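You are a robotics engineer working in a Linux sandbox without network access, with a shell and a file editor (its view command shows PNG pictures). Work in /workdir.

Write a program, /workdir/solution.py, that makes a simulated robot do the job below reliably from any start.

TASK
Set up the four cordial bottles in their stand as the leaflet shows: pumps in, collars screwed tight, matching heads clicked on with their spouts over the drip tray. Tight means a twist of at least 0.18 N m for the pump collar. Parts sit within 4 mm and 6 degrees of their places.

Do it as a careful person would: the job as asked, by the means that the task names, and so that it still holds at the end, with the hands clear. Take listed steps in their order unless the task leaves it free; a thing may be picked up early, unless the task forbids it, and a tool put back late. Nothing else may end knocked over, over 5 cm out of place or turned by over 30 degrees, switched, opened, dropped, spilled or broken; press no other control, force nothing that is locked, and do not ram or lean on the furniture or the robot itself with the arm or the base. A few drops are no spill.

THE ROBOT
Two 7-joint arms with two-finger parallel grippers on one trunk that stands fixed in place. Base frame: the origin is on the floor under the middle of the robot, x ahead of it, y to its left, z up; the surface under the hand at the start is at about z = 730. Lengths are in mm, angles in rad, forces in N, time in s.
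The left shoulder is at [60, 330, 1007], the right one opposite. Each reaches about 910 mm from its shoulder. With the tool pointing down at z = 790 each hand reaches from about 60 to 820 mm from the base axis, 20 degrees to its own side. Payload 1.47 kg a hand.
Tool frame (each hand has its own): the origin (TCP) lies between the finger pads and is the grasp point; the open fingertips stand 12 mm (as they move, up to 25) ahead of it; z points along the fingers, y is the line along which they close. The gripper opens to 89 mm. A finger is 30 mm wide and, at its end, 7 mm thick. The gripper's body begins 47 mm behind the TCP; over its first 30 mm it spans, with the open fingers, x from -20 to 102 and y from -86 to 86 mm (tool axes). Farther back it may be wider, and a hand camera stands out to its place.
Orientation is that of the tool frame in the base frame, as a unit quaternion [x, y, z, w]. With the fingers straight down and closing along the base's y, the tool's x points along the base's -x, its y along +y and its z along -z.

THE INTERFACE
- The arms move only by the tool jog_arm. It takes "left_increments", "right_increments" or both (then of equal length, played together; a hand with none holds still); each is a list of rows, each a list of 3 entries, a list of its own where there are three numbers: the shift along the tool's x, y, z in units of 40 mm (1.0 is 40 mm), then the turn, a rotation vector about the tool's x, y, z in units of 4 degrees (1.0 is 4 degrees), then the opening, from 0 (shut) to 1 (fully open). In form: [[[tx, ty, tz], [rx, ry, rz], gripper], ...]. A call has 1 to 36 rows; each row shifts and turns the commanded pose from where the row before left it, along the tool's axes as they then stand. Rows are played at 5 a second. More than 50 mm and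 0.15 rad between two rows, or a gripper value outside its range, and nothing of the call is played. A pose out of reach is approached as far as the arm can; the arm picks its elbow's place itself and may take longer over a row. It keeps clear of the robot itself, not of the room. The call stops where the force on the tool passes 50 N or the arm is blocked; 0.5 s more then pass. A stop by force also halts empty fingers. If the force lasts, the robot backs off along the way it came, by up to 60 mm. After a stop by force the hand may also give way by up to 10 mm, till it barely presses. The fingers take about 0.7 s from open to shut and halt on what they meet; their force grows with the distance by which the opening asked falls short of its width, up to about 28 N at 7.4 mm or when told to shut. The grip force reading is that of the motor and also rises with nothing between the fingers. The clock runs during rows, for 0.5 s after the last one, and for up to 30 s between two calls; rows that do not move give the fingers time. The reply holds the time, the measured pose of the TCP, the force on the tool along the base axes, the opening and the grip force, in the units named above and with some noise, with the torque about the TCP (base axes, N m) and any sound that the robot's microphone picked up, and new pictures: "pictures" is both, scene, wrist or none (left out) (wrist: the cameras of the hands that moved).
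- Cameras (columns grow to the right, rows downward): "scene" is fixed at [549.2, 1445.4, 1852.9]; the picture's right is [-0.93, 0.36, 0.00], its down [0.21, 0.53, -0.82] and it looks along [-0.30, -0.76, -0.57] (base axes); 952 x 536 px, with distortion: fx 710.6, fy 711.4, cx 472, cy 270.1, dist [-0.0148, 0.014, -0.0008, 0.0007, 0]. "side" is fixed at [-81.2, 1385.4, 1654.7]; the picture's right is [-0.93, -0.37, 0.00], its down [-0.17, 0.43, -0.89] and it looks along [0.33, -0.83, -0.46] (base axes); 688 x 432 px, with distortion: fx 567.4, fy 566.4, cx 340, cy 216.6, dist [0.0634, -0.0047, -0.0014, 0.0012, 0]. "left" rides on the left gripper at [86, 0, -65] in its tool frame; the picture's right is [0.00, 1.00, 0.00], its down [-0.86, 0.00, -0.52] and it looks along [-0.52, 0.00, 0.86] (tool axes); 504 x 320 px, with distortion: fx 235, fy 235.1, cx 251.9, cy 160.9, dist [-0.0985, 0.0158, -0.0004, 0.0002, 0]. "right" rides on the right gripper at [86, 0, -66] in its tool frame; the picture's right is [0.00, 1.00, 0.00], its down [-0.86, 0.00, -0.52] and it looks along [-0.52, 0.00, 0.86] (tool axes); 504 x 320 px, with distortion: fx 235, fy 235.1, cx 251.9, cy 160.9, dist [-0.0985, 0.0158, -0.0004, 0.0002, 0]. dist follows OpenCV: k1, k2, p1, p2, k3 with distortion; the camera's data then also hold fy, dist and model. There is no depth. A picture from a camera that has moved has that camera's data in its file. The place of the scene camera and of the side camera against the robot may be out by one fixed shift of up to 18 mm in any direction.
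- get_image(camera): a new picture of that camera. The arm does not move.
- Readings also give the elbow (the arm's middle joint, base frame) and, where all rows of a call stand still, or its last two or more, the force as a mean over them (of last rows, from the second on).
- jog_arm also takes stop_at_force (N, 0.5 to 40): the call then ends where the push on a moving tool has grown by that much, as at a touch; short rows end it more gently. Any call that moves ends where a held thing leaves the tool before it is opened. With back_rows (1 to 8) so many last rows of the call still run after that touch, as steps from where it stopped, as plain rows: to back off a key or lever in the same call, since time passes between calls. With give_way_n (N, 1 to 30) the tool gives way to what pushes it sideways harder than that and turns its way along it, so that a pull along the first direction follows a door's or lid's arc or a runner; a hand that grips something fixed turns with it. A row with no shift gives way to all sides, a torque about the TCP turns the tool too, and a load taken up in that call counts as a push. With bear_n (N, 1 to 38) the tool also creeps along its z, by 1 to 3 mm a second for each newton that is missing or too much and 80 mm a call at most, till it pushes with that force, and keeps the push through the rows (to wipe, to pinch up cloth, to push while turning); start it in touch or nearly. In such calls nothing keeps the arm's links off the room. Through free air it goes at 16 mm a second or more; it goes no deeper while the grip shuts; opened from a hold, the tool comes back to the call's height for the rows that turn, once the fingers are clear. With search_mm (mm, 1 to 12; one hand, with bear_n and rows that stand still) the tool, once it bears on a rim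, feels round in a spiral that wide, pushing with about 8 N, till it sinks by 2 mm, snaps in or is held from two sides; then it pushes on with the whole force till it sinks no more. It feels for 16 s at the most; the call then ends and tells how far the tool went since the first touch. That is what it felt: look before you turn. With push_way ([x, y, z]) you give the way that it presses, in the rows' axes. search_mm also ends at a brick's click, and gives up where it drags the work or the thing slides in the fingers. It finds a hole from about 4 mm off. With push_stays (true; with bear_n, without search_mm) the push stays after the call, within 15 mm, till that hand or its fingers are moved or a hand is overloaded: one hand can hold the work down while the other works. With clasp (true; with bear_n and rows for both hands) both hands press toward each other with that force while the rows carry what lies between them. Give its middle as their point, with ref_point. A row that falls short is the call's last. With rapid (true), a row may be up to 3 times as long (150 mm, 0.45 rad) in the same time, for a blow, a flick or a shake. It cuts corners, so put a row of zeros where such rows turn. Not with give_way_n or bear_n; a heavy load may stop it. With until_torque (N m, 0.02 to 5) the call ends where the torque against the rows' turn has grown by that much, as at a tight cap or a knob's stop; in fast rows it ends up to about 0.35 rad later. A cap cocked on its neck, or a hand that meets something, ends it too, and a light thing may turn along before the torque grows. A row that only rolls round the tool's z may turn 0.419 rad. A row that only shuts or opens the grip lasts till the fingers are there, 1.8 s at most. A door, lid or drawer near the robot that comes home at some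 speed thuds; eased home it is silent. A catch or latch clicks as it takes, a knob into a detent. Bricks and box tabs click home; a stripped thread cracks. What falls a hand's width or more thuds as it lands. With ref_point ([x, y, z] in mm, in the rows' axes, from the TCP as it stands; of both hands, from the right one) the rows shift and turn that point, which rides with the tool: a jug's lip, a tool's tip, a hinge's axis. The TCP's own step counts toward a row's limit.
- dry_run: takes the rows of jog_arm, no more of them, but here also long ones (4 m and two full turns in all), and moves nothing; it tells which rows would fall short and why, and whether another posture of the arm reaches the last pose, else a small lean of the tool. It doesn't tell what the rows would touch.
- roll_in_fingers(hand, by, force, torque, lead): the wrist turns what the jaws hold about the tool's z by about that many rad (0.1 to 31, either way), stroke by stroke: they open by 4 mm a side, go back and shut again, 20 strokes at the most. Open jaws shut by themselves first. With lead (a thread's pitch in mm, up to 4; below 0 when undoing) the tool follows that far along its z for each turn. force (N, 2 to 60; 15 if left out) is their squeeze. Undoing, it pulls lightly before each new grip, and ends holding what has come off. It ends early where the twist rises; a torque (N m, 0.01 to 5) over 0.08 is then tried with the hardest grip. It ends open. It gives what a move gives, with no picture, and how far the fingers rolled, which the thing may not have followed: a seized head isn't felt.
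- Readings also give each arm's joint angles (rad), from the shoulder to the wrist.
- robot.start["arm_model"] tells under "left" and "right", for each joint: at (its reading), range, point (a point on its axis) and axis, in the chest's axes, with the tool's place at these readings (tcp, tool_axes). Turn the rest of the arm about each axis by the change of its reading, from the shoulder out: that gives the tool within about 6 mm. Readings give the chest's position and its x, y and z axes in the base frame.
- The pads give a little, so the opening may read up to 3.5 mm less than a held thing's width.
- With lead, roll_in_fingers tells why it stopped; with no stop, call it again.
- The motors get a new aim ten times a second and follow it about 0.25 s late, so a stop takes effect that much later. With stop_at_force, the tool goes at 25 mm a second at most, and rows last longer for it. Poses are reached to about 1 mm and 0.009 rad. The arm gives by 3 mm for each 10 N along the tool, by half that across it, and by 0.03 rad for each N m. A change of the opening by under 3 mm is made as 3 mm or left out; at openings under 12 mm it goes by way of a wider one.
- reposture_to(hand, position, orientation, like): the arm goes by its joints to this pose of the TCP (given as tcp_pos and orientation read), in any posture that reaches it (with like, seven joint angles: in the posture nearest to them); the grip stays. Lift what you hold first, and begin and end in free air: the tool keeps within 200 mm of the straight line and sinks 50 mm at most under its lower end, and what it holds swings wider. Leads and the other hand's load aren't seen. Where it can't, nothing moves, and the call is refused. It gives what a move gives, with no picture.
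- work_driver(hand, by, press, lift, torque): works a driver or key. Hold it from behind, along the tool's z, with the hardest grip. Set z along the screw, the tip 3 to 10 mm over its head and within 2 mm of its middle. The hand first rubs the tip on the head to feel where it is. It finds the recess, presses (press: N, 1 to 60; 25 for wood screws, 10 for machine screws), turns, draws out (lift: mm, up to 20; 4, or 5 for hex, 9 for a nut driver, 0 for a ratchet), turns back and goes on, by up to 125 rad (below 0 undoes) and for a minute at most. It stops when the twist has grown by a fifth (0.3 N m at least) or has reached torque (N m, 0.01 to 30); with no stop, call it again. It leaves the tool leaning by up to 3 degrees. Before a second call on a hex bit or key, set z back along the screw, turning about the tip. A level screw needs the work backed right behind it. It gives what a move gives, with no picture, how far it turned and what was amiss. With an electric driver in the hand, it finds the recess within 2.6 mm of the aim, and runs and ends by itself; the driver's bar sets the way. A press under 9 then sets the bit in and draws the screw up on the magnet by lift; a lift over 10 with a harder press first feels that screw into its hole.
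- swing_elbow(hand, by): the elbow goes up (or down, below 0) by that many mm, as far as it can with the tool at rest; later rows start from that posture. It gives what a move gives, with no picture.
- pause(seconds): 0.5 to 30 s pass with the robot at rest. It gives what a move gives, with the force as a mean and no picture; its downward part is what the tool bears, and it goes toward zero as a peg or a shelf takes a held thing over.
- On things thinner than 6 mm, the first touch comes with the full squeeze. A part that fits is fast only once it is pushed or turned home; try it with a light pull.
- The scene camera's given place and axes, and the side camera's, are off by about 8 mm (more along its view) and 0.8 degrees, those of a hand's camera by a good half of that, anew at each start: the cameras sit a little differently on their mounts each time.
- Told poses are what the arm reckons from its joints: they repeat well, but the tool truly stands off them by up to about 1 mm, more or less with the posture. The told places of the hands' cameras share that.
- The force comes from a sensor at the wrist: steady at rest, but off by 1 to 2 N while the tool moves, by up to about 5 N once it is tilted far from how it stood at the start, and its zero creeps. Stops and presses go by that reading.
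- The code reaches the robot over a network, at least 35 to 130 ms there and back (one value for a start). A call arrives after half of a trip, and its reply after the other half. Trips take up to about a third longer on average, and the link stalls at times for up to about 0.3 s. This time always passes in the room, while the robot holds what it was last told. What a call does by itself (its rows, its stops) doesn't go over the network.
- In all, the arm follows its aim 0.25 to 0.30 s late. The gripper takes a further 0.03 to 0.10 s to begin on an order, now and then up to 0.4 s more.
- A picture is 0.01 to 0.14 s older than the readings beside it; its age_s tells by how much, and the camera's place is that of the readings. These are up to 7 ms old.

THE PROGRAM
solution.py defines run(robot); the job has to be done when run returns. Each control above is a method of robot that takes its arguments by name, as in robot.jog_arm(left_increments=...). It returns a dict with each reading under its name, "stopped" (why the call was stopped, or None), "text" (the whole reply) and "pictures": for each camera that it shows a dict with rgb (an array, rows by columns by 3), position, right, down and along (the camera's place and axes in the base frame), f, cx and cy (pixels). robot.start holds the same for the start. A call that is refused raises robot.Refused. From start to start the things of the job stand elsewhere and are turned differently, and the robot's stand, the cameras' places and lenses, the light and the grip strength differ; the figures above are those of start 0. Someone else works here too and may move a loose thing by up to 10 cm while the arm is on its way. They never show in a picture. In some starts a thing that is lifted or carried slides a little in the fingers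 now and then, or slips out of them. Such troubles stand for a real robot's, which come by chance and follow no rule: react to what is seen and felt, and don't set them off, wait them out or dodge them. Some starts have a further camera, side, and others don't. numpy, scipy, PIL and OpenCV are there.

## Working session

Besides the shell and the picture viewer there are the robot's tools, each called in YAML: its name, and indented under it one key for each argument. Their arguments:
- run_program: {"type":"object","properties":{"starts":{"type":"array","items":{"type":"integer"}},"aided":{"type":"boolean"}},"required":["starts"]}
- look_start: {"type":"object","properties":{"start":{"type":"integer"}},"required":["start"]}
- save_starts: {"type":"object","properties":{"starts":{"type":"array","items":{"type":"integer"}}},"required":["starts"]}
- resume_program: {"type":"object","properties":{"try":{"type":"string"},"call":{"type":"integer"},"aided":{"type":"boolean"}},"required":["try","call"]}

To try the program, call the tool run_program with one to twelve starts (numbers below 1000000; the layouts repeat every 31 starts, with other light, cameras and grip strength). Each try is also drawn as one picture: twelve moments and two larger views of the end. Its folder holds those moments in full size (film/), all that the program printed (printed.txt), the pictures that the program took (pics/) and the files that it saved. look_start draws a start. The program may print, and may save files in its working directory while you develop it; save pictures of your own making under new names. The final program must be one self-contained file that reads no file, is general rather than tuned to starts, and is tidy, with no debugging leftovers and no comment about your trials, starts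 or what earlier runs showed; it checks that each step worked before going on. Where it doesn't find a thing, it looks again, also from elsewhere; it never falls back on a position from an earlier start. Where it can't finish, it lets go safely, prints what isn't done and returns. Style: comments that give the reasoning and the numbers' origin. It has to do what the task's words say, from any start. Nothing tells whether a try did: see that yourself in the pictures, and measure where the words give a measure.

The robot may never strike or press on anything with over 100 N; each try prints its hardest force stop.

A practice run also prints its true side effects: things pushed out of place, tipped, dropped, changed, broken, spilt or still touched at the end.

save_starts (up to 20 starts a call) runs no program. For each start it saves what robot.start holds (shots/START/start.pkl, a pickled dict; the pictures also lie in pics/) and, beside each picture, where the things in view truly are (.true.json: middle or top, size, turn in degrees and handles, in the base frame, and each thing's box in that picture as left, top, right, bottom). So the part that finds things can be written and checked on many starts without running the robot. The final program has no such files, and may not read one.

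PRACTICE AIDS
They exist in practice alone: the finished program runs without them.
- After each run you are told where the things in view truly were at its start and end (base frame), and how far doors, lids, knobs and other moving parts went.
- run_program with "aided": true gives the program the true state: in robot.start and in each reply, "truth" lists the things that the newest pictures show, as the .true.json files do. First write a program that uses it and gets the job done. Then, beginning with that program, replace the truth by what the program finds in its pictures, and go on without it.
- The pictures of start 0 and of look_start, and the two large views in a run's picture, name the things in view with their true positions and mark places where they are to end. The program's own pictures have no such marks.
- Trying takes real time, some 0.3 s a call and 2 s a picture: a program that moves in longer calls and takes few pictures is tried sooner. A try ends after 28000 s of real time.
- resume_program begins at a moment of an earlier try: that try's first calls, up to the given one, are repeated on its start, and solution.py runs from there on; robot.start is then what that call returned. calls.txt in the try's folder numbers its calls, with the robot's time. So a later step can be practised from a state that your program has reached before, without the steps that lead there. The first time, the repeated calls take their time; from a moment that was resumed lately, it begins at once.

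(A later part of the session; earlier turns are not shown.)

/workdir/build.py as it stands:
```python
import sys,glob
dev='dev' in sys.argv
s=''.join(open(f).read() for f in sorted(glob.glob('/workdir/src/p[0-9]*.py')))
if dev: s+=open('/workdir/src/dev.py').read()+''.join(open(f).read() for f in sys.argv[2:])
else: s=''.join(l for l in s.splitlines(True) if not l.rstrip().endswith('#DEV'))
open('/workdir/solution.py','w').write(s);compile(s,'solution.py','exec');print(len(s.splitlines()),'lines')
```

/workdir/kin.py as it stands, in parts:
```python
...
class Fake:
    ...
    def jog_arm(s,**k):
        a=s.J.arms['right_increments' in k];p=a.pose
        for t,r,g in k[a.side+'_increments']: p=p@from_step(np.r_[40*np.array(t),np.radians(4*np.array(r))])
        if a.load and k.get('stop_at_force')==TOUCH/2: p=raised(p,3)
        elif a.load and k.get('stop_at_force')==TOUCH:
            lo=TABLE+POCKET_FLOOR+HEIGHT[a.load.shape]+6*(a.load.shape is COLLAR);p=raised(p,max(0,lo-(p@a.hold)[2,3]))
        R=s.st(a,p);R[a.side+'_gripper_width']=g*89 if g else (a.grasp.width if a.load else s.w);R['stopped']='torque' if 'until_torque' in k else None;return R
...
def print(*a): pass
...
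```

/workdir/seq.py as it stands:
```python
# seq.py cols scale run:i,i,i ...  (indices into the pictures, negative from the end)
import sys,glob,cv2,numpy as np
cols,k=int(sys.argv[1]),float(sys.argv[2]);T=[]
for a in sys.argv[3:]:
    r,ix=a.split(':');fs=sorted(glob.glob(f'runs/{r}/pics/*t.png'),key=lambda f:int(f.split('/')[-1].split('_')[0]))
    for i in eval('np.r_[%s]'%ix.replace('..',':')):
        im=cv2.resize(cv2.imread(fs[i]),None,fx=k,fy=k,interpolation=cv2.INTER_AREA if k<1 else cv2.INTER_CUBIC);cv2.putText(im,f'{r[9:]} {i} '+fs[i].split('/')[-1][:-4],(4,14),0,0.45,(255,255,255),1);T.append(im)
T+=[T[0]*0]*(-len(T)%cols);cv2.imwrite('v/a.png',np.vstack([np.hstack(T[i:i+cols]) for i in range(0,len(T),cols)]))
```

View /workdir/v/a.png

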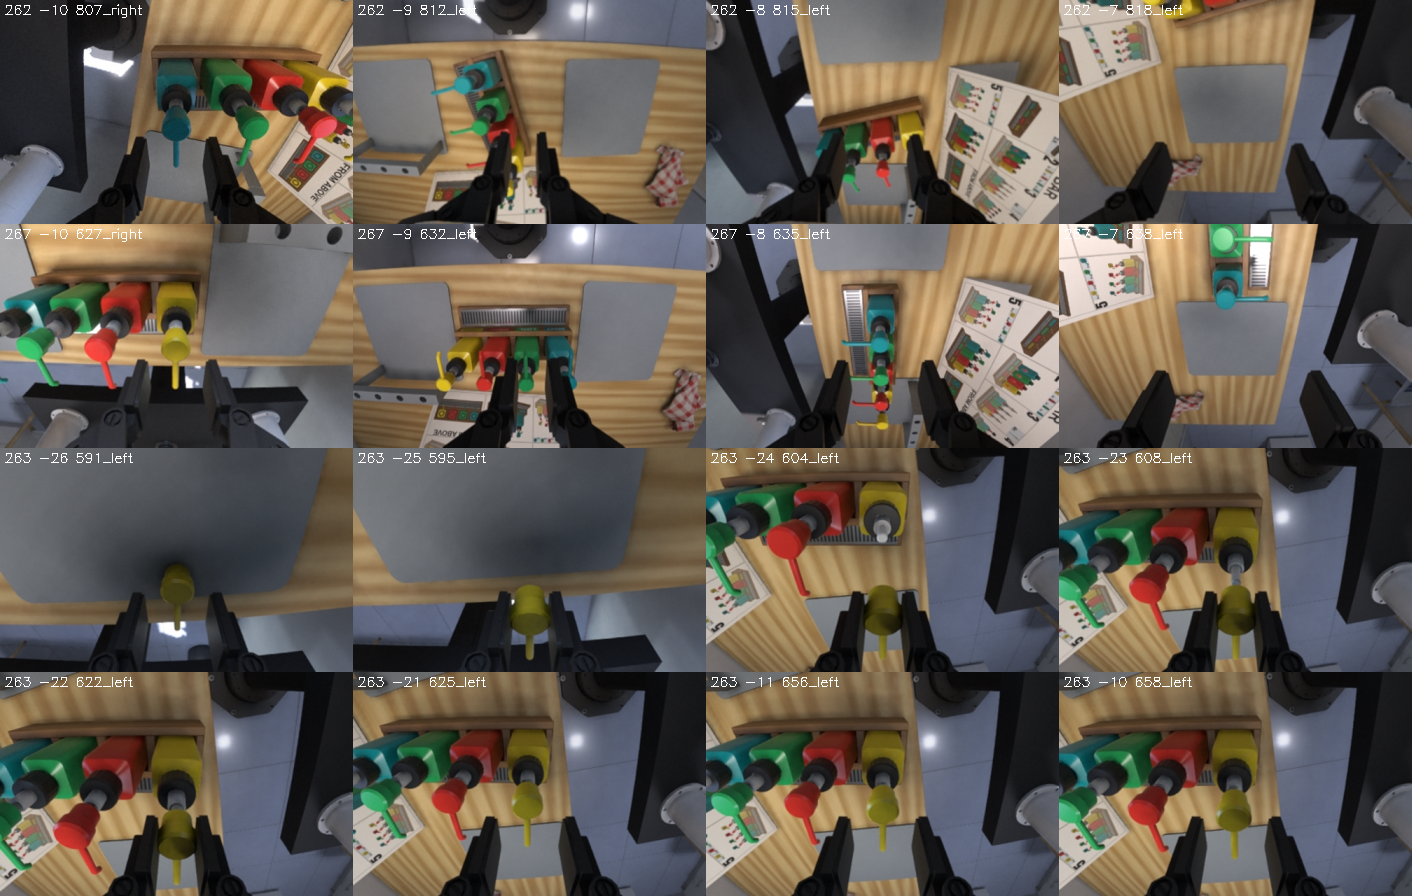

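```bash
cd /workdir; sed -n 555,580p runs/031_start263/calls.txt | tr '\n' ';'; cat > solution.py <<'E'
def run(robot):
    print(robot.start["text"][-300:])
    for side in ("left",):
        r = robot.jog_arm(**{side+"_increments": [[[0,0,0],[0,0,0],0.0]]}, pictures="wrist")
        for t in r.get("truth") or []:
            if "head" in t["name"] or t["name"]=="pump": print(side, t["name"], t["centre"], t.get("tilt"), {k:v for k,v in t.items() if "turn" in k or "yaw" in k})
E
```

```text
555 1119.6 s jog_arm;556 1120.4 s reposture_to;557 1121.5 s jog_arm;558 1122.3 s jog_arm;559 1125.5 s jog_arm;560 1126.8 s jog_arm;561 1127.6 s jog_arm;562 1128.4 s jog_arm;563 1129.2 s jog_arm;564 1130.0 s jog_arm;565 1130.8 s jog_arm;566 1131.6 s jog_arm;567 1132.4 s jog_arm;568 1133.2 s jog_arm;569 1134.0 s jog_arm;570 1134.8 s jog_arm;571 1135.6 s jog_arm;572 1136.4 s jog_arm;573 1137.7 s jog_arm;574 1138.7 s jog_arm;575 1139.5 s jog_arm;576 1142.1 s reposture_to;577 1143.1 s jog_arm;578 1143.9 s jog_arm;579 1149.8 s reposture_to;580 1151.0 s jog_arm;
```

resume_program:
  try: "031_start263"
  call: 626
  aided: true

```text
start 263: the program ran to its end; ended at 1227 s after 1 calls; force stops 1, the hardest at 50 N; side effects: none; picture: runs/032_start263/film.png
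truly, at the start (base frame, mm): bottle stand middle [527.0, 99.0, 758.0], turned 168.0 degrees; cordial bottle middle [491.0, 416.0, 807.0], turned -139.0 degrees; pump middle [655.0, -92.0, 825.0], turned -90.0 degrees; cordial bottle middle [435.0, 554.0, 807.0], turned -94.0 degrees; pump middle [655.0, -154.0, 825.0], turned -90.0 degrees; cordial bottle middle [555.0, 317.0, 807.0], turned -111.0 degrees; pump middle [655.0, -216.0, 825.0], turned -90.0 degrees; cordial bottle middle [588.0, 401.0, 807.0], turned 12.0 degrees; pump middle [655.0, -278.0, 825.0], turned -90.0 degrees; pump collar middle [525.0, -70.0, 745.0], turned 94.0 degrees; pump head middle [503.0, -187.0, 748.0], turned 137.0 degrees; pump collar middle [587.0, -69.0, 745.0], turned -160.0 degrees; pump head middle [418.0, -288.0, 748.0], turned -46.0 degrees; pump collar middle [579.0, -265.0, 745.0], turned 104.0 degrees; pump head middle [439.0, -77.0, 748.0], turned 17.0 degrees; pump collar middle [508.0, -288.0, 745.0], turned -177.0 degrees
truly, at the end (base frame, mm): bottle stand middle [527.0, 99.0, 758.0], turned 168.0 degrees; cordial bottle middle [625.0, 50.0, 817.0], turned 167.0 degrees; pump middle [419.0, 93.0, 847.0], turned -75.0 degrees; cordial bottle middle [556.0, 64.0, 817.0], turned -103.0 degrees; pump middle [487.0, 79.0, 847.0], turned -60.0 degrees; cordial bottle middle [487.0, 79.0, 817.0], turned 167.0 degrees; pump middle [624.0, 50.0, 847.0], turned -75.0 degrees; cordial bottle middle [419.0, 93.0, 817.0], turned -13.0 degrees; pump middle [556.0, 65.0, 847.0], turned -47.0 degrees; pump collar middle [625.0, 50.0, 883.0], turned 106.0 degrees; pump head middle [629.0, 73.0, 929.0], turned 168.0 degrees; pump collar middle [487.0, 79.0, 883.0],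 turned -163.0 degrees; pump head middle [561.0, 87.0, 930.0], turned 168.0 degrees; pump collar middle [419.0, 93.0, 883.0], turned 11.0 degrees; pump head middle [492.0, 101.0, 929.0], turned 168.0 degrees; pump collar middle [556.0, 64.0, 883.0], turned -149.0 degrees
oint angles: [-0.213, -0.272, 0.016, 2.004, -0.087, 1.599, 2.688]
right_elbow: [32.2, -323.2, 1303.0]
left joints allow a turn about the tool's z of: [1.92, -4.363]
chest position: [0.1, 0.0, 1006.9]
chest axes: [[1.0, 0.0, 0.0], [0.0, 1.0, 0.0], [0.0, 0.0, 1.0]]
stops so far: 1, the hardest at 50 N
left pump [419.0, 93.0, 847.0] 0 {'yaw': -75.0}
left pump [487.0, 79.0, 847.0] 0 {'yaw': -60.0}
left pump [624.0, 50.0, 847.0] 0 {'yaw': -75.0}
left pump [556.0, 65.0, 847.0] 0 {'yaw': -47.0}
left pump head [629.0, 73.0, 929.0] 0 {'yaw': 168.0}
left pump head [561.0, 87.0, 930.0] 1 {'yaw': 168.0}
left pump head [492.0, 101.0, 929.0] 0 {'yaw': 168.0}
```

```bash
cd /workdir; cat > solution.py <<'E'
def run(robot):
    print(robot.start["text"][-60:])
    for side in ("left",):
        w = robot.start["left_gripper_width"]/89
        r = robot.jog_arm(**{side+"_increments": [[[0,0,-0.3],[0,0,0],w]]+[[[0,0.5,0],[0,0,0],w]]*5}, pictures="wrist")
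        for t in r.get("truth") or []:
            if "head" in t["name"]: print(side, t["name"], t["centre"], t.get("tilt"), t["yaw"])
E
```

```text
(no output)
```

resume_program:
  try: "031_start263"
  call: 626
  aided: true

```text
start 263: the program ran to its end; ended at 1228 s after 1 calls; force stops 0; side effects: none; picture: runs/033_start263/film.png
truly, at the start (base frame, mm): bottle stand middle [527.0, 99.0, 758.0], turned 168.0 degrees; cordial bottle middle [491.0, 416.0, 807.0], turned -139.0 degrees; pump middle [655.0, -92.0, 825.0], turned -90.0 degrees; cordial bottle middle [435.0, 554.0, 807.0], turned -94.0 degrees; pump middle [655.0, -154.0, 825.0], turned -90.0 degrees; cordial bottle middle [555.0, 317.0, 807.0], turned -111.0 degrees; pump middle [655.0, -216.0, 825.0], turned -90.0 degrees; cordial bottle middle [588.0, 401.0, 807.0], turned 12.0 degrees; pump middle [655.0, -278.0, 825.0], turned -90.0 degrees; pump collar middle [525.0, -70.0, 745.0], turned 94.0 degrees; pump head middle [503.0, -187.0, 748.0], turned 137.0 degrees; pump collar middle [587.0, -69.0, 745.0], turned -160.0 degrees; pump head middle [418.0, -288.0, 748.0], turned -46.0 degrees; pump collar middle [579.0, -265.0, 745.0], turned 104.0 degrees; pump head middle [439.0, -77.0, 748.0], turned 17.0 degrees; pump collar middle [508.0, -288.0, 745.0], turned -177.0 degrees
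truly, at the end (base frame, mm): bottle stand middle [527.0, 99.0, 758.0], turned 168.0 degrees; cordial bottle middle [625.0, 50.0, 817.0], turned 167.0 degrees; pump middle [419.0, 93.0, 847.0], turned -75.0 degrees; cordial bottle middle [556.0, 64.0, 817.0], turned -103.0 degrees; pump middle [487.0, 79.0, 847.0], turned -60.0 degrees; cordial bottle middle [487.0, 79.0, 817.0], turned 167.0 degrees; pump middle [624.0, 50.0, 847.0], turned -75.0 degrees; cordial bottle middle [419.0, 93.0, 817.0], turned -13.0 degrees; pump middle [556.0, 65.0, 847.0], turned -47.0 degrees; pump collar middle [625.0, 50.0, 883.0], turned 106.0 degrees; pump head middle [629.0, 73.0, 929.0], turned 168.0 degrees; pump collar middle [487.0, 79.0, 883.0], turned -163.0 degrees; pump head middle [561.0, 87.0, 930.0], turned 168.0 degrees; pump collar middle [419.0, 93.0, 883.0], turned 11.0 degrees; pump head middle [492.0, 101.0, 929.0], turned 168.0 degrees; pump collar middle [556.0, 64.0, 883.0], turned -149.0 degrees
 0.0], [0.0, 0.0, 1.0]]
stops so far: 1, the hardest at 50 N
left pump head [629.0, 73.0, 929.0] 0 168.0
left pump head [561.0, 87.0, 930.0] 1 168.0
left pump head [492.0, 101.0, 929.0] 0 168.0
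```

```bash
cd /workdir; cat > solution.py <<'E'
def run(robot):
    def go(rows, **k): return robot.jog_arm(left_increments=[[r,[0,0,0],0.0] for r in rows], **k)
    for name in ("yellow","red","green"):
        go([[0,0,0.4]]*2)
        r = go([[0,0,0.0125]]*36, stop_at_force=3)
        print(name, r["left_tcp_pos"], r["left_force"], r["stopped"])
        go([[0,0,-0.5]]*2); go([[0,-70/160,0]]*4)
E
```

```text
(no output)
```

resume_program:
  try: "031_start263"
  call: 626

```text
start 263: the program ran to its end; ended at 1251 s after 12 calls; force stops 0; side effects: none; picture: runs/034_start263/film.png
truly, at the start (base frame, mm): bottle stand middle [527.0, 99.0, 758.0], turned 168.0 degrees; cordial bottle middle [491.0, 416.0, 807.0], turned -139.0 degrees; pump middle [655.0, -92.0, 825.0], turned -90.0 degrees; cordial bottle middle [435.0, 554.0, 807.0], turned -94.0 degrees; pump middle [655.0, -154.0, 825.0], turned -90.0 degrees; cordial bottle middle [555.0, 317.0, 807.0], turned -111.0 degrees; pump middle [655.0, -216.0, 825.0], turned -90.0 degrees; cordial bottle middle [588.0, 401.0, 807.0], turned 12.0 degrees; pump middle [655.0, -278.0, 825.0], turned -90.0 degrees; pump collar middle [525.0, -70.0, 745.0], turned 94.0 degrees; pump head middle [503.0, -187.0, 748.0], turned 137.0 degrees; pump collar middle [587.0, -69.0, 745.0], turned -160.0 degrees; pump head middle [418.0, -288.0, 748.0], turned -46.0 degrees; pump collar middle [579.0, -265.0, 745.0], turned 104.0 degrees; pump head middle [439.0, -77.0, 748.0], turned 17.0 degrees; pump collar middle [508.0, -288.0, 745.0], turned -177.0 degrees
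truly, at the end (base frame, mm): bottle stand middle [527.0, 99.0, 758.0], turned 168.0 degrees; cordial bottle middle [625.0, 50.0, 817.0], turned 167.0 degrees; pump middle [419.0, 93.0, 847.0], turned -75.0 degrees; cordial bottle middle [556.0, 64.0, 817.0], turned -103.0 degrees; pump middle [487.0, 79.0, 847.0], turned -60.0 degrees; cordial bottle middle [487.0, 79.0, 817.0], turned 167.0 degrees; pump middle [624.0, 50.0, 847.0], turned -75.0 degrees; cordial bottle middle [419.0, 93.0, 817.0], turned -13.0 degrees; pump middle [556.0, 65.0, 847.0], turned -47.0 degrees; pump collar middle [625.0, 50.0, 883.0], turned 106.0 degrees; pump head middle [629.0, 73.0, 929.0], turned 168.0 degrees; pump collar middle [487.0, 79.0, 883.0], turned -163.0 degrees; pump head middle [561.0, 87.0, 929.0], turned 168.0 degrees; pump collar middle [419.0, 93.0, 883.0], turned 11.0 degrees; pump head middle [492.0, 101.0, 929.0], turned 168.0 degrees; pump collar middle [556.0, 64.0, 883.0], turned -149.0 degrees
yellow [418.5, 93.1, 965.9] [0.5, -0.4, 1.0] stopped in row 23 (left hand): the force on the tool changed by as much as was asked; the commanded pose now lies on the row's line, as far along as the tool got
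red [486.9, 78.2, 966.1] [0.5, -0.3, 1.0] stopped in row 20 (left hand): the force on the tool changed by as much as was asked; the commanded pose now lies on the row's line, as far along as the tool got
green [555.7, 63.6, 966.6] [0.5, -0.4, 1.1] stopped in row 21 (left hand): the force on the tool changed by as much as was asked; the commanded pose now lies on the row's line, as far along as the tool got
```

```bash
cd /workdir; python3 build.py; cmp solution.py runs/031_start262/solution.py && echo same; python3 seq.py 4 0.7 031_start262:-31..-27,-6..-2
```

```text
1900 lines
same
```

View /workdir/v/a.png

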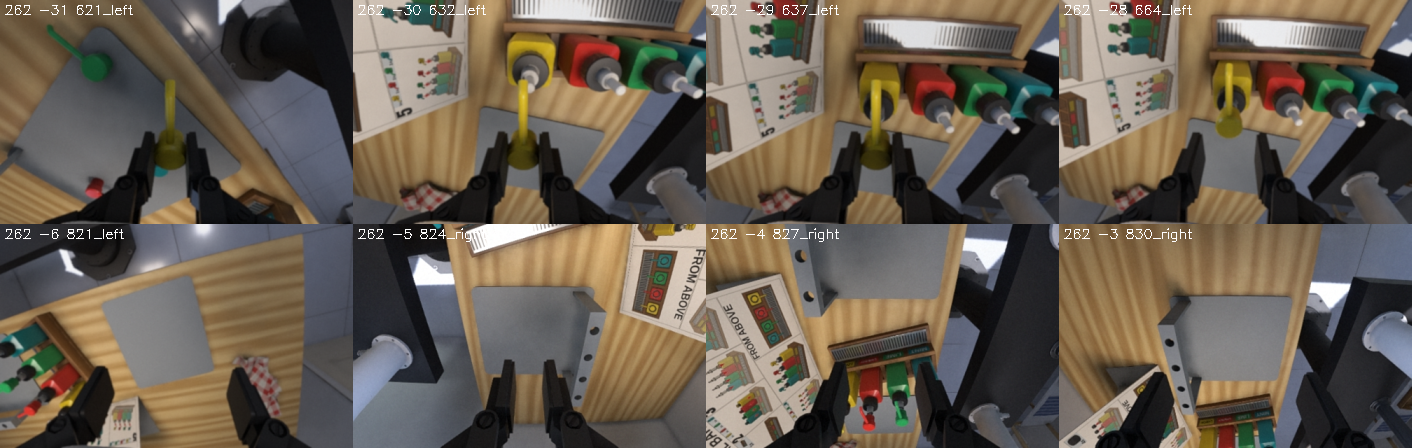

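run_program:
  starts: [271,272,273,274,275,276,277,278,279,280,281,282]

```text
start 271: the program ran to its end; ended at 1211 s after 603 calls; force stops 0; side effects: none; picture: runs/035_start271/film.png
truly, at the start (base frame, mm): bottle stand middle [561.0, 130.0, 758.0], turned -86.0 degrees; cordial bottle middle [597.0, 541.0, 807.0], turned -53.0 degrees; pump middle [650.0, -87.0, 825.0], turned -90.0 degrees; cordial bottle middle [416.0, 543.0, 807.0], turned -75.0 degrees; pump middle [650.0, -149.0, 825.0], turned -90.0 degrees; cordial bottle middle [573.0, 424.0, 807.0], turned -5.0 degrees; pump middle [650.0, -211.0, 825.0], turned -90.0 degrees; cordial bottle middle [519.0, 331.0, 807.0], turned 32.0 degrees; pump middle [650.0, -273.0, 825.0], turned -90.0 degrees; pump collar middle [562.0, -56.0, 745.0], turned -173.0 degrees; pump head middle [447.0, -110.0, 748.0], turned -82.0 degrees; pump collar middle [587.0, -144.0, 745.0], turned 41.0 degrees; pump head middle [465.0, -304.0, 748.0], turned 51.0 degrees; pump collar middle [550.0, -214.0, 745.0], turned -90.0 degrees; pump head middle [407.0, -26.0, 742.0], turned -100.0 degrees; pump collar middle [557.0, -272.0, 745.0], turned 110.0 degrees
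truly, at the end (base frame, mm): bottle stand middle [561.0, 130.0, 758.0], turned -86.0 degrees; cordial bottle middle [580.0, 237.0, 817.0], turned -177.0 degrees; pump middle [580.0, 236.0, 847.0], turned -65.0 degrees; cordial bottle middle [586.0, 167.0, 817.0], turned -178.0 degrees; pump middle [596.0, 28.0, 847.0], turned -56.0 degrees; cordial bottle middle [591.0, 97.0, 817.0], turned -88.0 degrees; pump middle [586.0, 167.0, 847.0], turned -45.0 degrees; cordial bottle middle [596.0, 28.0, 817.0], turned 3.0 degrees; pump middle [591.0, 97.0, 847.0], turned -54.0 degrees; pump collar middle [580.0, 237.0, 883.0], turned -130.0 degrees; pump head middle [558.0, 234.0, 929.0], turned -85.0 degrees; pump collar middle [596.0, 28.0, 883.0], turned 115.0 degrees; pump head middle [564.0, 165.0, 929.0], turned -86.0 degrees; pump collar middle [586.0, 167.0, 883.0], turned -48.0 degrees; pump head middle [568.0, 96.0, 929.0], turned -86.0 degrees; pump collar middle [591.0, 97.0, 883.0], turned 93.0 degrees

start 272: the program ran to its end; ended at 1456 s after 665 calls; force stops 0; side effects: none; picture: runs/035_start272/film.png
truly, at the start (base frame, mm): bottle stand middle [438.0, 53.0, 758.0], turned -175.0 degrees; cordial bottle middle [367.0, 400.0, 807.0], turned -92.0 degrees; pump middle [550.0, -187.0, 825.0], turned -90.0 degrees; cordial bottle middle [416.0, 287.0, 807.0], turned -40.0 degrees; pump middle [550.0, -249.0, 825.0], turned -90.0 degrees; cordial bottle middle [500.0, 288.0, 807.0], turned -87.0 degrees; pump middle [550.0, -311.0, 825.0], turned -90.0 degrees; cordial bottle middle [305.0, 214.0, 807.0], turned 39.0 degrees; pump middle [550.0, -373.0, 825.0], turned -90.0 degrees; pump collar middle [438.0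, -278.0, 745.0], turned 7.0 degrees; pump head middle [366.0, -248.0, 748.0], turned 149.0 degrees; pump collar middle [362.0, -136.0, 744.0], turned 154.0 degrees; pump head middle [296.0, -414.0, 748.0], turned -82.0 degrees; pump collar middle [500.0, -310.0, 745.0], turned -177.0 degrees; pump head middle [286.0, -150.0, 742.0], turned -11.0 degrees; pump collar middle [423.0, -424.0, 744.0], turned -27.0 degrees
truly, at the end (base frame, mm): bottle stand middle [438.0, 53.0, 758.0], turned -175.0 degrees; cordial bottle middle [545.0, 34.0, 817.0], turned -86.0 degrees; pump middle [335.0, 17.0, 847.0], turned -48.0 degrees; cordial bottle middle [475.0, 28.0, 817.0], turned -87.0 degrees; pump middle [545.0, 35.0, 847.0], turned -57.0 degrees; cordial bottle middle [405.0, 23.0, 817.0], turned -176.0 degrees; pump middle [475.0, 28.0, 847.0], turned -48.0 degrees; cordial bottle middle [336.0, 16.0, 817.0], turned 3.0 degrees; pump middle [406.0, 23.0, 847.0], turned -38.0 degrees; pump collar middle [475.0, 28.0, 883.0], turned 142.0 degrees; pump head middle [543.0, 57.0, 929.0], turned -175.0 degrees; pump collar middle [405.0, 23.0, 883.0], turned 121.0 degrees; pump head middle [473.0, 51.0, 929.0], turned -176.0 degrees; pump collar middle [545.0, 34.0, 883.0], turned 151.0 degrees; pump head middle [404.0, 46.0, 929.0], turned -175.0 degrees; pump collar middle [336.0, 16.0, 883.0], turned 75.0 degrees
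Looking round again: the green bottle has slipped out of the fingers.
Looking round again: the collar is not where it was.

start 273: the program ran to its end; ended at 1097 s after 512 calls; force stops 0; side effects: none; picture: runs/035_start273/film.png
truly, at the start (base frame, mm): bottle stand middle [589.0, 83.0, 758.0], turned -95.0 degrees; cordial bottle middle [592.0, 409.0, 807.0], turned 145.0 degrees; pump middle [650.0, -137.0, 825.0], turned -90.0 degrees; cordial bottle middle [447.0, 354.0, 807.0], turned -70.0 degrees; pump middle [650.0, -199.0, 825.0], turned -90.0 degrees; cordial bottle middle [587.0, 317.0, 807.0], turned -111.0 degrees; pump middle [650.0, -261.0, 825.0], turned -90.0 degrees; cordial bottle middle [402.0, 268.0, 807.0], turned 114.0 degrees; pump middle [650.0, -323.0, 825.0], turned -90.0 degrees; pump collar middle [380.0, -161.0, 743.0], turned 73.0 degrees; pump head middle [466.0, -196.0, 748.0], turned 170.0 degrees; pump collar middle [461.0, -70.0, 739.0], turned -28.0 degrees; pump head middle [427.0, -361.0, 742.0], turned 147.0 degrees; pump collar middle [604.0, -140.0, 745.0], turned -178.0 degrees; pump head middle [408.0, -240.0, 748.0], turned 168.0 degrees; pump collar middle [587.0, -375.0, 744.0], turned -1.0 degrees
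truly, at the end (base frame, mm): bottle stand middle [589.0, 83.0, 758.0], turned -96.0 degrees; cordial bottle middle [626.0, 184.0, 817.0], turned 84.0 degrees; pump middle [615.0, 46.0, 847.0], turned -75.0 degrees; cordial bottle middle [620.0, 114.0, 817.0], turned 175.0 degrees; pump middle [559.0, 75.0, 761.0], turned 172.0 degrees; cordial bottle middle [613.0, 45.0, 817.0], turned 174.0 degrees; pump middle [621.0, 115.0, 847.0], turned -55.0 degrees; cordial bottle middle [606.0, -25.0, 817.0], turned 85.0 degrees; pump middle [607.0, -24.0, 847.0], turned -68.0 degrees; pump collar middle [380.0, -161.0, 743.0], turned 73.0 degrees; pump head middle [466.0, -196.0, 748.0], turned 170.0 degrees; pump collar middle [461.0, -70.0, 739.0], turned -28.0 degrees; pump head middle [427.0, -361.0, 742.0], turned 147.0 degrees; pump collar middle [604.0, -140.0, 745.0], turned -178.0 degrees; pump head middle [408.0, -240.0, 748.0], turned 168.0 degrees; pump collar middle [587.0, -375.0, 744.0], turned -1.0 degrees
Looking round again: the pump has slipped out of the fingers.
Looking round again: the fingers did not close on the pump.
Looking round again: the fingers did not close on the pump.
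Looking round again: no hand can get at the pump.
Looking round again: no hand can get at the pump.
Looking round again: no hand can get at the pump.
Looking round again: no hand can get at the pump.
Looking round again: the pump is not where it was.
Looking round again: the fingers did not close on the pump.
Looking round again: no hand can get at the pump.
Not done at the teal bottle: the pump is not in place.
Not done at the green bottle: the collar is not in place.
Not done at the green bottle: the collar is not tight.
Not done at the red bottle: the collar is not in place.
Not done at the red bottle: the collar is not tight.
Not done at the yellow bottle: the collar is not in place.
Not done at the yellow bottle: the collar is not tight.
Not done at the teal bottle: the collar is not in place.
Not done at the teal bottle: the collar is not tight.
Not done at the green bottle: the head is not in place.
Not done at the green bottle: the head is not clicked on.
Not done at the red bottle: the head is not in place.
Not done at the red bottle: the head is not clicked on.
Not done at the yellow bottle: the head is not in place.
Not done at the yellow bottle: the head is not clicked on.
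Not done at the teal bottle: the head is not in place.
Not done at the teal bottle: the head is not clicked on.

start 274: the program ran to its end; ended at 1895 s after 867 calls; force stops 0; side effects: none; picture: runs/035_start274/film.png
truly, at the start (base frame, mm): bottle stand middle [442.0, 124.0, 758.0], turned -91.0 degrees; cordial bottle middle [441.0, 544.0, 807.0], turned 108.0 degrees; pump middle [550.0, -87.0, 825.0], turned -90.0 degrees; cordial bottle middle [319.0, 526.0, 807.0], turned 49.0 degrees; pump middle [550.0, -149.0, 825.0], turned -90.0 degrees; cordial bottle middle [458.0, 403.0, 807.0], turned 61.0 degrees; pump middle [550.0, -211.0, 825.0], turned -90.0 degrees; cordial bottle middle [303.0, 339.0, 807.0], turned 17.0 degrees; pump middle [550.0, -273.0, 825.0], turned -90.0 degrees; pump collar middle [283.0, -98.0, 744.0], turned -103.0 degrees; pump head middle [352.0, -147.0, 748.0], turned -90.0 degrees; pump collar middle [439.0, -68.0, 745.0], turned 160.0 degrees; pump head middle [275.0, -291.0, 742.0], turned -169.0 degrees; pump collar middle [476.0, -214.0, 745.0], turned 97.0 degrees; pump head middle [289.0, 14.0, 742.0], turned 107.0 degrees; pump collar middle [484.0, -303.0, 745.0], turned -25.0 degrees
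truly, at the end (base frame, mm): bottle stand middle [442.0, 124.0, 758.0], turned -91.0 degrees; cordial bottle middle [471.0, 229.0, 817.0], turned -3.0 degrees; pump middle [471.0, 229.0, 847.0], turned -49.0 degrees; cordial bottle middle [470.0, 159.0, 817.0], turned -92.0 degrees; pump middle [467.0, 18.0, 847.0], turned -58.0 degrees; cordial bottle middle [469.0, 89.0, 817.0], turned -2.0 degrees; pump middle [468.0, 89.0, 847.0], turned -54.0 degrees; cordial bottle middle [467.0, 19.0, 817.0], turned -92.0 degrees; pump middle [469.0, 159.0, 847.0], turned -47.0 degrees; pump collar middle [469.0, 89.0, 883.0], turned 28.0 degrees; pump head middle [480.0, -30.0, 746.0], turned -78.0 degrees; pump collar middle [470.0, 159.0, 883.0], turned 173.0 degrees; pump head middle [447.0, 159.0, 929.0], turned -91.0 degrees; pump collar middle [467.0, 19.0, 883.0], turned -165.0 degrees; pump head middle [446.0, 89.0, 929.0], turned -91.0 degrees; pump collar middle [471.0, 229.0, 883.0], turned 146.0 degrees
Looking round again: the collar has slipped out of the fingers.
Looking round again: the teal head has slipped out of the fingers.
Looking round again: no hand can get at the teal head.
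Looking round again: no hand can get at the teal head.
Looking round again: no hand can get at the teal head.
Looking round again: no hand can get at the teal head.
Looking round again: no hand can get at the teal head.
Looking round again: no hand can get at the teal head.
Looking round again: no hand can get at the teal head.
Looking round again: no hand can get at the teal head.
Not done at the teal bottle: the head is not in place.
Not done at the teal bottle: the head is not clicked on.

start 275: the program ran to its end; ended at 1209 s after 613 calls; force stops 0; side effects: none; picture: runs/035_start275/film.png
truly, at the start (base frame, mm): bottle stand middle [479.0, 34.0, 758.0], turned -90.0 degrees; cordial bottle middle [478.0, 391.0, 807.0], turned -91.0 degrees; pump middle [550.0, -187.0, 825.0], turned -90.0 degrees; cordial bottle middle [396.0, 350.0, 807.0], turned -50.0 degrees; pump middle [550.0, -249.0, 825.0], turned -90.0 degrees; cordial bottle middle [488.0, 255.0, 807.0], turned 141.0 degrees; pump middle [550.0, -311.0, 825.0], turned -90.0 degrees; cordial bottle middle [313.0, 257.0, 807.0], turned -133.0 degrees; pump middle [550.0, -373.0, 825.0], turned -90.0 degrees; pump collar middle [470.0, -154.0, 745.0], turned -138.0 degrees; pump head middle [287.0, -106.0, 742.0], turned 161.0 degrees; pump collar middle [486.0, -233.0, 745.0], turned 55.0 degrees; pump head middle [322.0, -419.0, 748.0], turned 47.0 degrees; pump collar middle [475.0, -336.0, 745.0], turned -112.0 degrees; pump head middle [315.0, -190.0, 748.0], turned 54.0 degrees; pump collar middle [518.0, -433.0, 743.0], turned -24.0 degrees
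truly, at the end (base frame, mm): bottle stand middle [479.0, 34.0, 758.0], turned -90.0 degrees; cordial bottle middle [506.0, 139.0, 817.0], turned 179.0 degrees; pump middle [506.0, -1.0, 847.0], turned -81.0 degrees; cordial bottle middle [507.0, 69.0, 817.0], turned 179.0 degrees; pump middle [507.0, 139.0, 847.0], turned -50.0 degrees; cordial bottle middle [507.0, -1.0, 817.0], turned 88.0 degrees; pump middle [506.0, -71.0, 847.0], turned -70.0 degrees; cordial bottle middle [507.0, -71.0, 817.0], turned 179.0 degrees; pump middle [507.0, 69.0, 847.0], turned -31.0 degrees; pump collar middle [506.0, 139.0, 883.0], turned 144.0 degrees; pump head middle [484.0, 138.0, 929.0], turned -90.0 degrees; pump collar middle [507.0, 69.0, 883.0], turned 169.0 degrees; pump head middle [484.0, 69.0, 929.0], turned -90.0 degrees; pump collar middle [507.0, -1.0, 883.0], turned 45.0 degrees; pump head middle [484.0, -1.0, 929.0], turned -90.0 degrees; pump collar middle [507.0, -71.0, 883.0], turned 90.0 degrees

start 276: the program ran to its end; ended at 1221 s after 609 calls; force stops 0; side effects: none; picture: runs/035_start276/film.png
truly, at the start (base frame, mm): bottle stand middle [422.0, 5.0, 758.0], turned 17.0 degrees; cordial bottle middle [304.0, 260.0, 807.0], turned -174.0 degrees; pump middle [550.0, -237.0, 825.0], turned -90.0 degrees; cordial bottle middle [420.0, 353.0, 807.0], turned 107.0 degrees; pump middle [550.0, -299.0, 825.0], turned -90.0 degrees; cordial bottle middle [293.0, 344.0, 807.0], turned 78.0 degrees; pump middle [550.0, -361.0, 825.0], turned -90.0 degrees; cordial bottle middle [429.0, 210.0, 807.0], turned -136.0 degrees; pump middle [550.0, -423.0, 825.0], turned -90.0 degrees; pump collar middle [282.0, -280.0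, 744.0], turned 82.0 degrees; pump head middle [403.0, -298.0, 748.0], turned -88.0 degrees; pump collar middle [483.0, -310.0, 745.0], turned 59.0 degrees; pump head middle [280.0, -485.0, 742.0], turned 4.0 degrees; pump collar middle [600.0, -373.0, 743.0], turned 163.0 degrees; pump head middle [464.0, -384.0, 748.0], turned -84.0 degrees; pump collar middle [434.0, -459.0, 745.0], turned 23.0 degrees
truly, at the end (base frame, mm): bottle stand middle [422.0, 5.0, 758.0], turned 17.0 degrees; cordial bottle middle [314.0, 0.0, 817.0], turned 106.0 degrees; pump middle [515.0, 63.0, 847.0], turned -79.0 degrees; cordial bottle middle [381.0, 21.0, 817.0], turned 105.0 degrees; pump middle [381.0, 21.0, 847.0], turned -45.0 degrees; cordial bottle middle [448.0, 42.0, 817.0], turned 16.0 degrees; pump middle [313.0, 0.0, 847.0], turned -18.0 degrees; cordial bottle middle [514.0, 63.0, 817.0], turned -165.0 degrees; pump middle [448.0, 42.0, 847.0], turned -46.0 degrees; pump collar middle [448.0, 42.0, 883.0], turned -163.0 degrees; pump head middle [320.0, -21.0, 929.0], turned 17.0 degrees; pump collar middle [381.0, 21.0, 883.0], turned -50.0 degrees; pump head middle [388.0, -1.0, 929.0], turned 17.0 degrees; pump collar middle [314.0, 0.0, 883.0], turned -155.0 degrees; pump head middle [455.0, 20.0, 929.0], turned 17.0 degrees; pump collar middle [514.0, 63.0, 883.0], turned 92.0 degrees

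start 277: the program ran to its end; ended at 1610 s after 806 calls; force stops 0; side effects: none; picture: runs/035_start277/film.png
truly, at the start (base frame, mm): bottle stand middle [645.0, 91.0, 758.0], turned -91.0 degrees; cordial bottle middle [625.0, 335.0, 807.0], turned -47.0 degrees; pump middle [700.0, -137.0, 825.0], turned -90.0 degrees; cordial bottle middle [566.0, 435.0, 807.0], turned 30.0 degrees; pump middle [700.0, -199.0, 825.0], turned -90.0 degrees; cordial bottle middle [450.0, 433.0, 807.0], turned -88.0 degrees; pump middle [700.0, -261.0, 825.0], turned -90.0 degrees; cordial bottle middle [491.0, 308.0, 807.0], turned -25.0 degrees; pump middle [700.0, -323.0, 825.0], turned -90.0 degrees; pump collar middle [488.0, -133.0, 745.0], turned -151.0 degrees; pump head middle [497.0, -48.0, 742.0], turned -145.0 degrees; pump collar middle [749.0, -231.0, 743.0], turned 9.0 degrees; pump head middle [549.0, -362.0, 748.0], turned 74.0 degrees; pump collar middle [637.0, -306.0, 745.0], turned 34.0 degrees; pump head middle [435.0, -92.0, 742.0], turned -4.0 degrees; pump collar middle [637.0, -374.0, 744.0], turned -99.0 degrees
truly, at the end (base frame, mm): bottle stand middle [629.0, 100.0, 758.0], turned -91.0 degrees; cordial bottle middle [659.0, 204.0, 817.0], turned 178.0 degrees; pump middle [659.0, 204.0, 847.0], turned -79.0 degrees; cordial bottle middle [657.0, 134.0, 817.0], turned -93.0 degrees; pump middle [657.0, 135.0, 847.0], turned -74.0 degrees; cordial bottle middle [655.0, 65.0, 817.0], turned 177.0 degrees; pump middle [654.0, -6.0, 847.0], turned -60.0 degrees; cordial bottle middle [654.0, -5.0, 817.0], turned -3.0 degrees; pump middle [655.0, 65.0, 847.0], turned -63.0 degrees; pump collar middle [659.0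, 204.0, 883.0], turned -128.0 degrees; pump head middle [636.0, 205.0, 929.0], turned -91.0 degrees; pump collar middle [655.0, 65.0, 883.0], turned 30.0 degrees; pump head middle [634.0, 135.0, 930.0], turned -91.0 degrees; pump collar middle [657.0, 134.0, 883.0], turned 26.0 degrees; pump head middle [633.0, 66.0, 929.0], turned -92.0 degrees; pump collar middle [654.0, -5.0, 883.0], turned -92.0 degrees
Looking round again: the pump has slipped out of the fingers.

start 278: the program ran to its end; ended at 1410 s after 693 calls; force stops 0; side effects: none; picture: runs/035_start278/film.png
truly, at the start (base frame, mm): bottle stand middle [459.0, -22.0, 758.0], turned 9.0 degrees; cordial bottle middle [523.0, 448.0, 807.0], turned -30.0 degrees; pump middle [600.0, -187.0, 825.0], turned -90.0 degrees; cordial bottle middle [461.0, 261.0, 807.0], turned 26.0 degrees; pump middle [600.0, -249.0, 825.0], turned -90.0 degrees; cordial bottle middle [379.0, 389.0, 807.0], turned -1.0 degrees; pump middle [600.0, -311.0, 825.0], turned -90.0 degrees; cordial bottle middle [350.0, 243.0, 807.0], turned 107.0 degrees; pump middle [600.0, -373.0, 825.0], turned -90.0 degrees; pump collar middle [456.0, -305.0, 745.0], turned 115.0 degrees; pump head middle [383.0, -252.0, 748.0], turned -124.0 degrees; pump collar middle [486.0, -240.0, 745.0], turned -124.0 degrees; pump head middle [402.0, -379.0, 748.0], turned -90.0 degrees; pump collar middle [527.0, -324.0, 745.0], turned 110.0 degrees; pump head middle [358.0, -156.0, 748.0], turned 120.0 degrees; pump collar middle [520.0, -418.0, 745.0], turned -17.0 degrees
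truly, at the end (base frame, mm): bottle stand middle [458.0, -21.0, 758.0], turned 9.0 degrees; cordial bottle middle [350.0, -11.0, 817.0], turned -83.0 degrees; pump middle [488.0, 12.0, 847.0], turned -74.0 degrees; cordial bottle middle [420.0, 1.0, 817.0], turned 7.0 degrees; pump middle [559.0, 23.0, 847.0], turned -73.0 degrees; cordial bottle middle [489.0, 11.0, 817.0], turned 7.0 degrees; pump middle [350.0, -11.0, 847.0], turned -48.0 degrees; cordial bottle middle [558.0, 22.0, 817.0], turned 7.0 degrees; pump middle [419.0, 1.0, 847.0], turned -40.0 degrees; pump collar middle [558.0, 22.0, 883.0], turned 147.0 degrees; pump head middle [354.0, -33.0, 929.0], turned 9.0 degrees; pump collar middle [489.0, 11.0, 883.0], turned -106.0 degrees; pump head middle [423.0, -21.0, 929.0], turned 9.0 degrees; pump collar middle [350.0, -11.0, 883.0], turned 22.0 degrees; pump head middle [492.0, -11.0, 929.0], turned 9.0 degrees; pump collar middle [420.0, 1.0, 883.0], turned 30.0 degrees
Looking round again: the teal bottle has slipped out of the fingers.
Looking round again: the red head has slipped out of the fingers.

start 279: the program ran to its end; ended at 1229 s after 618 calls; force stops 0; side effects: none; picture: runs/035_start279/film.png
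truly, at the start (base frame, mm): bottle stand middle [488.0, -45.0, 758.0], turned -13.0 degrees; cordial bottle middle [527.0, 360.0, 807.0], turned -141.0 degrees; pump middle [583.0, -250.0, 825.0], turned -92.0 degrees; cordial bottle middle [431.0, 285.0, 807.0], turned -170.0 degrees; pump middle [582.0, -312.0, 825.0], turned -92.0 degrees; cordial bottle middle [508.0, 178.0, 807.0], turned 94.0 degrees; pump middle [580.0, -374.0, 825.0], turned -92.0 degrees; cordial bottle middle [400.0, 176.0, 807.0], turned -80.0 degrees; pump middle [578.0, -436.0, 825.0], turned -92.0 degrees; pump collar middle [628.0, -333.0, 744.0], turned 82.0 degrees; pump head middle [429.0, -353.0, 748.0], turned -159.0 degrees; pump collar middle [519.0, -361.0, 745.0], turned -86.0 degrees; pump head middle [369.0, -480.0, 748.0], turned -56.0 degrees; pump collar middle [439.0, -192.0, 744.0], turned 173.0 degrees; pump head middle [356.0, -255.0, 748.0], turned 105.0 degrees; pump collar middle [462.0, -445.0, 745.0], turned -17.0 degrees
truly, at the end (base frame, mm): bottle stand middle [488.0, -44.0, 758.0], turned -13.0 degrees; cordial bottle middle [393.0, 6.0, 817.0], turned 165.0 degrees; pump middle [529.0, -25.0, 847.0], turned -77.0 degrees; cordial bottle middle [461.0, -9.0, 817.0], turned 165.0 degrees; pump middle [461.0, -10.0, 847.0], turned -62.0 degrees; cordial bottle middle [529.0, -26.0, 817.0], turned 75.0 degrees; pump middle [393.0, 6.0, 847.0], turned -33.0 degrees; cordial bottle middle [597.0, -42.0, 817.0], turned -105.0 degrees; pump middle [597.0, -42.0, 847.0], turned -48.0 degrees; pump collar middle [393.0, 6.0, 883.0], turned 137.0 degrees; pump head middle [388.0, -16.0, 930.0], turned -13.0 degrees; pump collar middle [461.0, -9.0,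 883.0], turned 90.0 degrees; pump head middle [455.0, -32.0, 929.0], turned -13.0 degrees; pump collar middle [529.0, -26.0, 883.0], turned 138.0 degrees; pump head middle [523.0, -47.0, 929.0], turned -14.0 degrees; pump collar middle [597.0, -42.0, 883.0], turned 54.0 degrees

start 280: the program ran to its end; ended at 1398 s after 703 calls; force stops 0; side effects: none; picture: runs/035_start280/film.png
truly, at the start (base frame, mm): bottle stand middle [563.0, -51.0, 758.0], turned -16.0 degrees; cordial bottle middle [629.0, 335.0, 807.0], turned -74.0 degrees; pump middle [700.0, -237.0, 825.0], turned -90.0 degrees; cordial bottle middle [501.0, 324.0, 807.0], turned 83.0 degrees; pump middle [700.0, -299.0, 825.0], turned -90.0 degrees; cordial bottle middle [531.0, 193.0, 807.0], turned 143.0 degrees; pump middle [700.0, -361.0, 825.0], turned -90.0 degrees; cordial bottle middle [443.0, 221.0, 807.0], turned 64.0 degrees; pump middle [700.0, -423.0, 825.0], turned -90.0 degrees; pump collar middle [628.0, -210.0, 745.0], turned -70.0 degrees; pump head middle [502.0, -297.0, 748.0], turned -90.0 degrees; pump collar middle [571.0, -348.0, 745.0], turned -83.0 degrees; pump head middle [482.0, -484.0, 748.0], turned -2.0 degrees; pump collar middle [426.0, -292.0, 743.0], turned 86.0 degrees; pump head middle [601.0, -284.0, 748.0], turned -73.0 degrees; pump collar middle [675.0, -480.0, 743.0], turned 77.0 degrees
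truly, at the end (base frame, mm): bottle stand middle [563.0, -51.0, 758.0], turned -16.0 degrees; cordial bottle middle [469.0, 4.0, 817.0], turned -107.0 degrees; pump middle [672.0, -53.0, 847.0], turned -75.0 degrees; cordial bottle middle [537.0, -15.0, 817.0], turned 73.0 degrees; pump middle [537.0, -15.0, 847.0], turned -71.0 degrees; cordial bottle middle [604.0, -34.0, 817.0], turned 162.0 degrees; pump middle [470.0, 5.0, 847.0], turned -32.0 degrees; cordial bottle middle [672.0, -53.0, 817.0], turned -18.0 degrees; pump middle [605.0, -34.0, 847.0], turned -54.0 degrees; pump collar middle [537.0, -15.0, 883.0], turned -91.0 degrees; pump head middle [464.0, -17.0, 929.0], turned -16.0 degrees; pump collar middle [604.0, -34.0, 883.0], turned 18.0 degrees; pump head middle [531.0, -37.0, 929.0], turned -15.0 degrees; pump collar middle [469.0, 4.0, 883.0], turned 124.0 degrees; pump head middle [598.0, -56.0, 929.0], turned -16.0 degrees; pump collar middle [672.0, -53.0, 883.0], turned -65.0 degrees
Looking round again: the collar has slipped out of the fingers.
Looking round again: the teal head is not where it was.

start 281: the program ran to its end; ended at 1446 s after 724 calls; force stops 0; side effects: none; picture: runs/035_start281/film.png
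truly, at the start (base frame, mm): bottle stand middle [529.0, 97.0, 758.0], turned -177.0 degrees; cordial bottle middle [601.0, 491.0, 807.0], turned -90.0 degrees; pump middle [650.0, -87.0, 825.0], turned -90.0 degrees; cordial bottle middle [397.0, 314.0, 807.0], turned -144.0 degrees; pump middle [650.0, -149.0, 825.0], turned -90.0 degrees; cordial bottle middle [579.0, 400.0, 807.0], turned -171.0 degrees; pump middle [650.0, -211.0, 825.0], turned -90.0 degrees; cordial bottle middle [481.0, 436.0, 807.0], turned 30.0 degrees; pump middle [650.0, -273.0, 825.0], turned -90.0 degrees; pump collar middle [438.0, -13.0, 739.0], turned 95.0 degrees; pump head middle [475.0, -149.0, 748.0], turned -136.0 degrees; pump collar middle [605.0, -112.0, 745.0], turned -93.0 degrees; pump head middle [491.0, -305.0, 748.0], turned 81.0 degrees; pump collar middle [569.0, -45.0, 745.0], turned -41.0 degrees; pump head middle [378.0, -34.0, 742.0], turned -8.0 degrees; pump collar middle [591.0, -323.0, 745.0], turned 1.0 degrees
truly, at the end (base frame, mm): bottle stand middle [529.0, 97.0, 758.0], turned -177.0 degrees; cordial bottle middle [635.0, 75.0, 817.0], turned -89.0 degrees; pump middle [426.0, 64.0, 847.0], turned -88.0 degrees; cordial bottle middle [566.0, 71.0, 817.0], turned -179.0 degrees; pump middle [496.0, 68.0, 847.0], turned -49.0 degrees; cordial bottle middle [496.0, 68.0, 817.0], turned -178.0 degrees; pump middle [636.0, 75.0, 847.0], turned -61.0 degrees; cordial bottle middle [426.0, 64.0, 817.0], turned 1.0 degrees; pump middle [566.0, 71.0, 847.0], turned -70.0 degrees; pump collar middle [426.0, 64.0, 883.0], turned 107.0 degrees; pump head middle [635.0, 98.0, 929.0], turned -177.0 degrees; pump collar middle [496.0, 68.0, 883.0], turned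 -35.0 degrees; pump head middle [564.0, 94.0, 929.0], turned -177.0 degrees; pump collar middle [635.0, 75.0, 883.0], turned 1.0 degrees; pump head middle [495.0, 91.0, 929.0], turned -177.0 degrees; pump collar middle [566.0, 71.0, 883.0], turned 117.0 degrees
Looking round again: the red head did not stay in its seat.
Looking round again: the yellow head is not where it was.

start 282: the program ran to its end; ended at 1467 s after 724 calls; force stops 0; side effects: none; picture: runs/035_start282/film.png
truly, at the start (base frame, mm): bottle stand middle [620.0, -19.0, 758.0], turned -94.0 degrees; cordial bottle middle [645.0, 342.0, 807.0], turned -93.0 degrees; pump middle [700.0, -237.0, 825.0], turned -90.0 degrees; cordial bottle middle [437.0, 314.0, 807.0], turned 59.0 degrees; pump middle [700.0, -299.0, 825.0], turned -90.0 degrees; cordial bottle middle [566.0, 209.0, 807.0], turned -128.0 degrees; pump middle [700.0, -361.0, 825.0], turned -90.0 degrees; cordial bottle middle [470.0, 224.0, 807.0], turned -120.0 degrees; pump middle [700.0, -423.0, 825.0], turned -90.0 degrees; pump collar middle [559.0, -218.0, 745.0], turned -90.0 degrees; pump head middle [648.0, -254.0, 748.0], turned 157.0 degrees; pump collar middle [454.0, -363.0, 745.0], turned -129.0 degrees; pump head middle [422.0, -511.0, 742.0], turned 65.0 degrees; pump collar middle [446.0, -180.0, 743.0], turned -125.0 degrees; pump head middle [533.0, -431.0, 748.0], turned -46.0 degrees; pump collar middle [732.0, -483.0, 743.0], turned -175.0 degrees
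truly, at the end (base frame, mm): bottle stand middle [620.0, -19.0, 758.0], turned -94.0 degrees; cordial bottle middle [654.0, 84.0, 817.0], turned 175.0 degrees; pump middle [650.0, 14.0, 847.0], turned -87.0 degrees; cordial bottle middle [649.0, 15.0, 817.0], turned -5.0 degrees; pump middle [640.0, -126.0, 847.0], turned -77.0 degrees; cordial bottle middle [645.0, -55.0, 817.0], turned -96.0 degrees; pump middle [645.0, -55.0, 847.0], turned -51.0 degrees; cordial bottle middle [641.0, -125.0, 817.0], turned 175.0 degrees; pump middle [654.0, 84.0, 847.0], turned -55.0 degrees; pump collar middle [654.0, 84.0, 883.0], turned -70.0 degrees; pump head middle [631.0, 85.0, 929.0], turned -94.0 degrees; pump collar middle [649.0, 15.0, 883.0], turned -108.0 degrees; pump head middle [627.0, 15.0, 929.0], turned -94.0 degrees; pump collar middle [645.0, -55.0, 883.0], turned 164.0 degrees; pump head middle [622.0, -53.0, 929.0], turned -94.0 degrees; pump collar middle [641.0, -125.0, 883.0], turned 153.0 degrees
```

```bash
cd /workdir; ls runs/035_start273/pics/*.png | wc -l; ls runs/035_start274/pics/*.png | wc -l; ls runs/035_start273/pics/ | grep png | sort -n | sed 's/.png//; s/_left/l/; s/_right/r/' | tr '\n' ' ' | cut -c1-900
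```

```text
146
217
000l 000r 000_scene 000_side 005l 009l 013l 017l 021r 025r 029r 032r 036r 040l 043l 048l 054l 061l 067l 072l 075l 079l 085l 090l 095l 101l 104l 108l 114l 118l 124l 128l 131l 135l 141l 145l 151l 157r 159r 164r 173l 177l 180l 183l 187r 190r 193r 197r 200r 204r 206r 210r 218r 222r 228r 231r 233r 237r 243r 247r 252r 256r 258r 262r 269r 278r 283r 288r 290r 302l 305l 308l 311l 315r 318r 321r 324r 327r 333r 335r 347l 350l 353l 356l 359r 363r 366r 369r 372r 376l 379l 382l 385l 388r 391r 395r 398r 401r 404l 408l 411l 414l 417r 420r 423r 426r 430r 433l 436l 439l 443l 446r 449r 452r 455r 458r 462l 465l 468l 471l 474r 477r 480r 483r 487r 492l 497l 500l 503l 507l 510r 513r 516r 519r 522r 527l 529l 540l 543l 546l 549l 552r 555r 558r 562r 565r 
```

```bash
cd /workdir; python3 seq.py 3 0.9 035_start273:66..69,75..77,135 035_start274:-9,-5,-4
```

```text
(no output)
```

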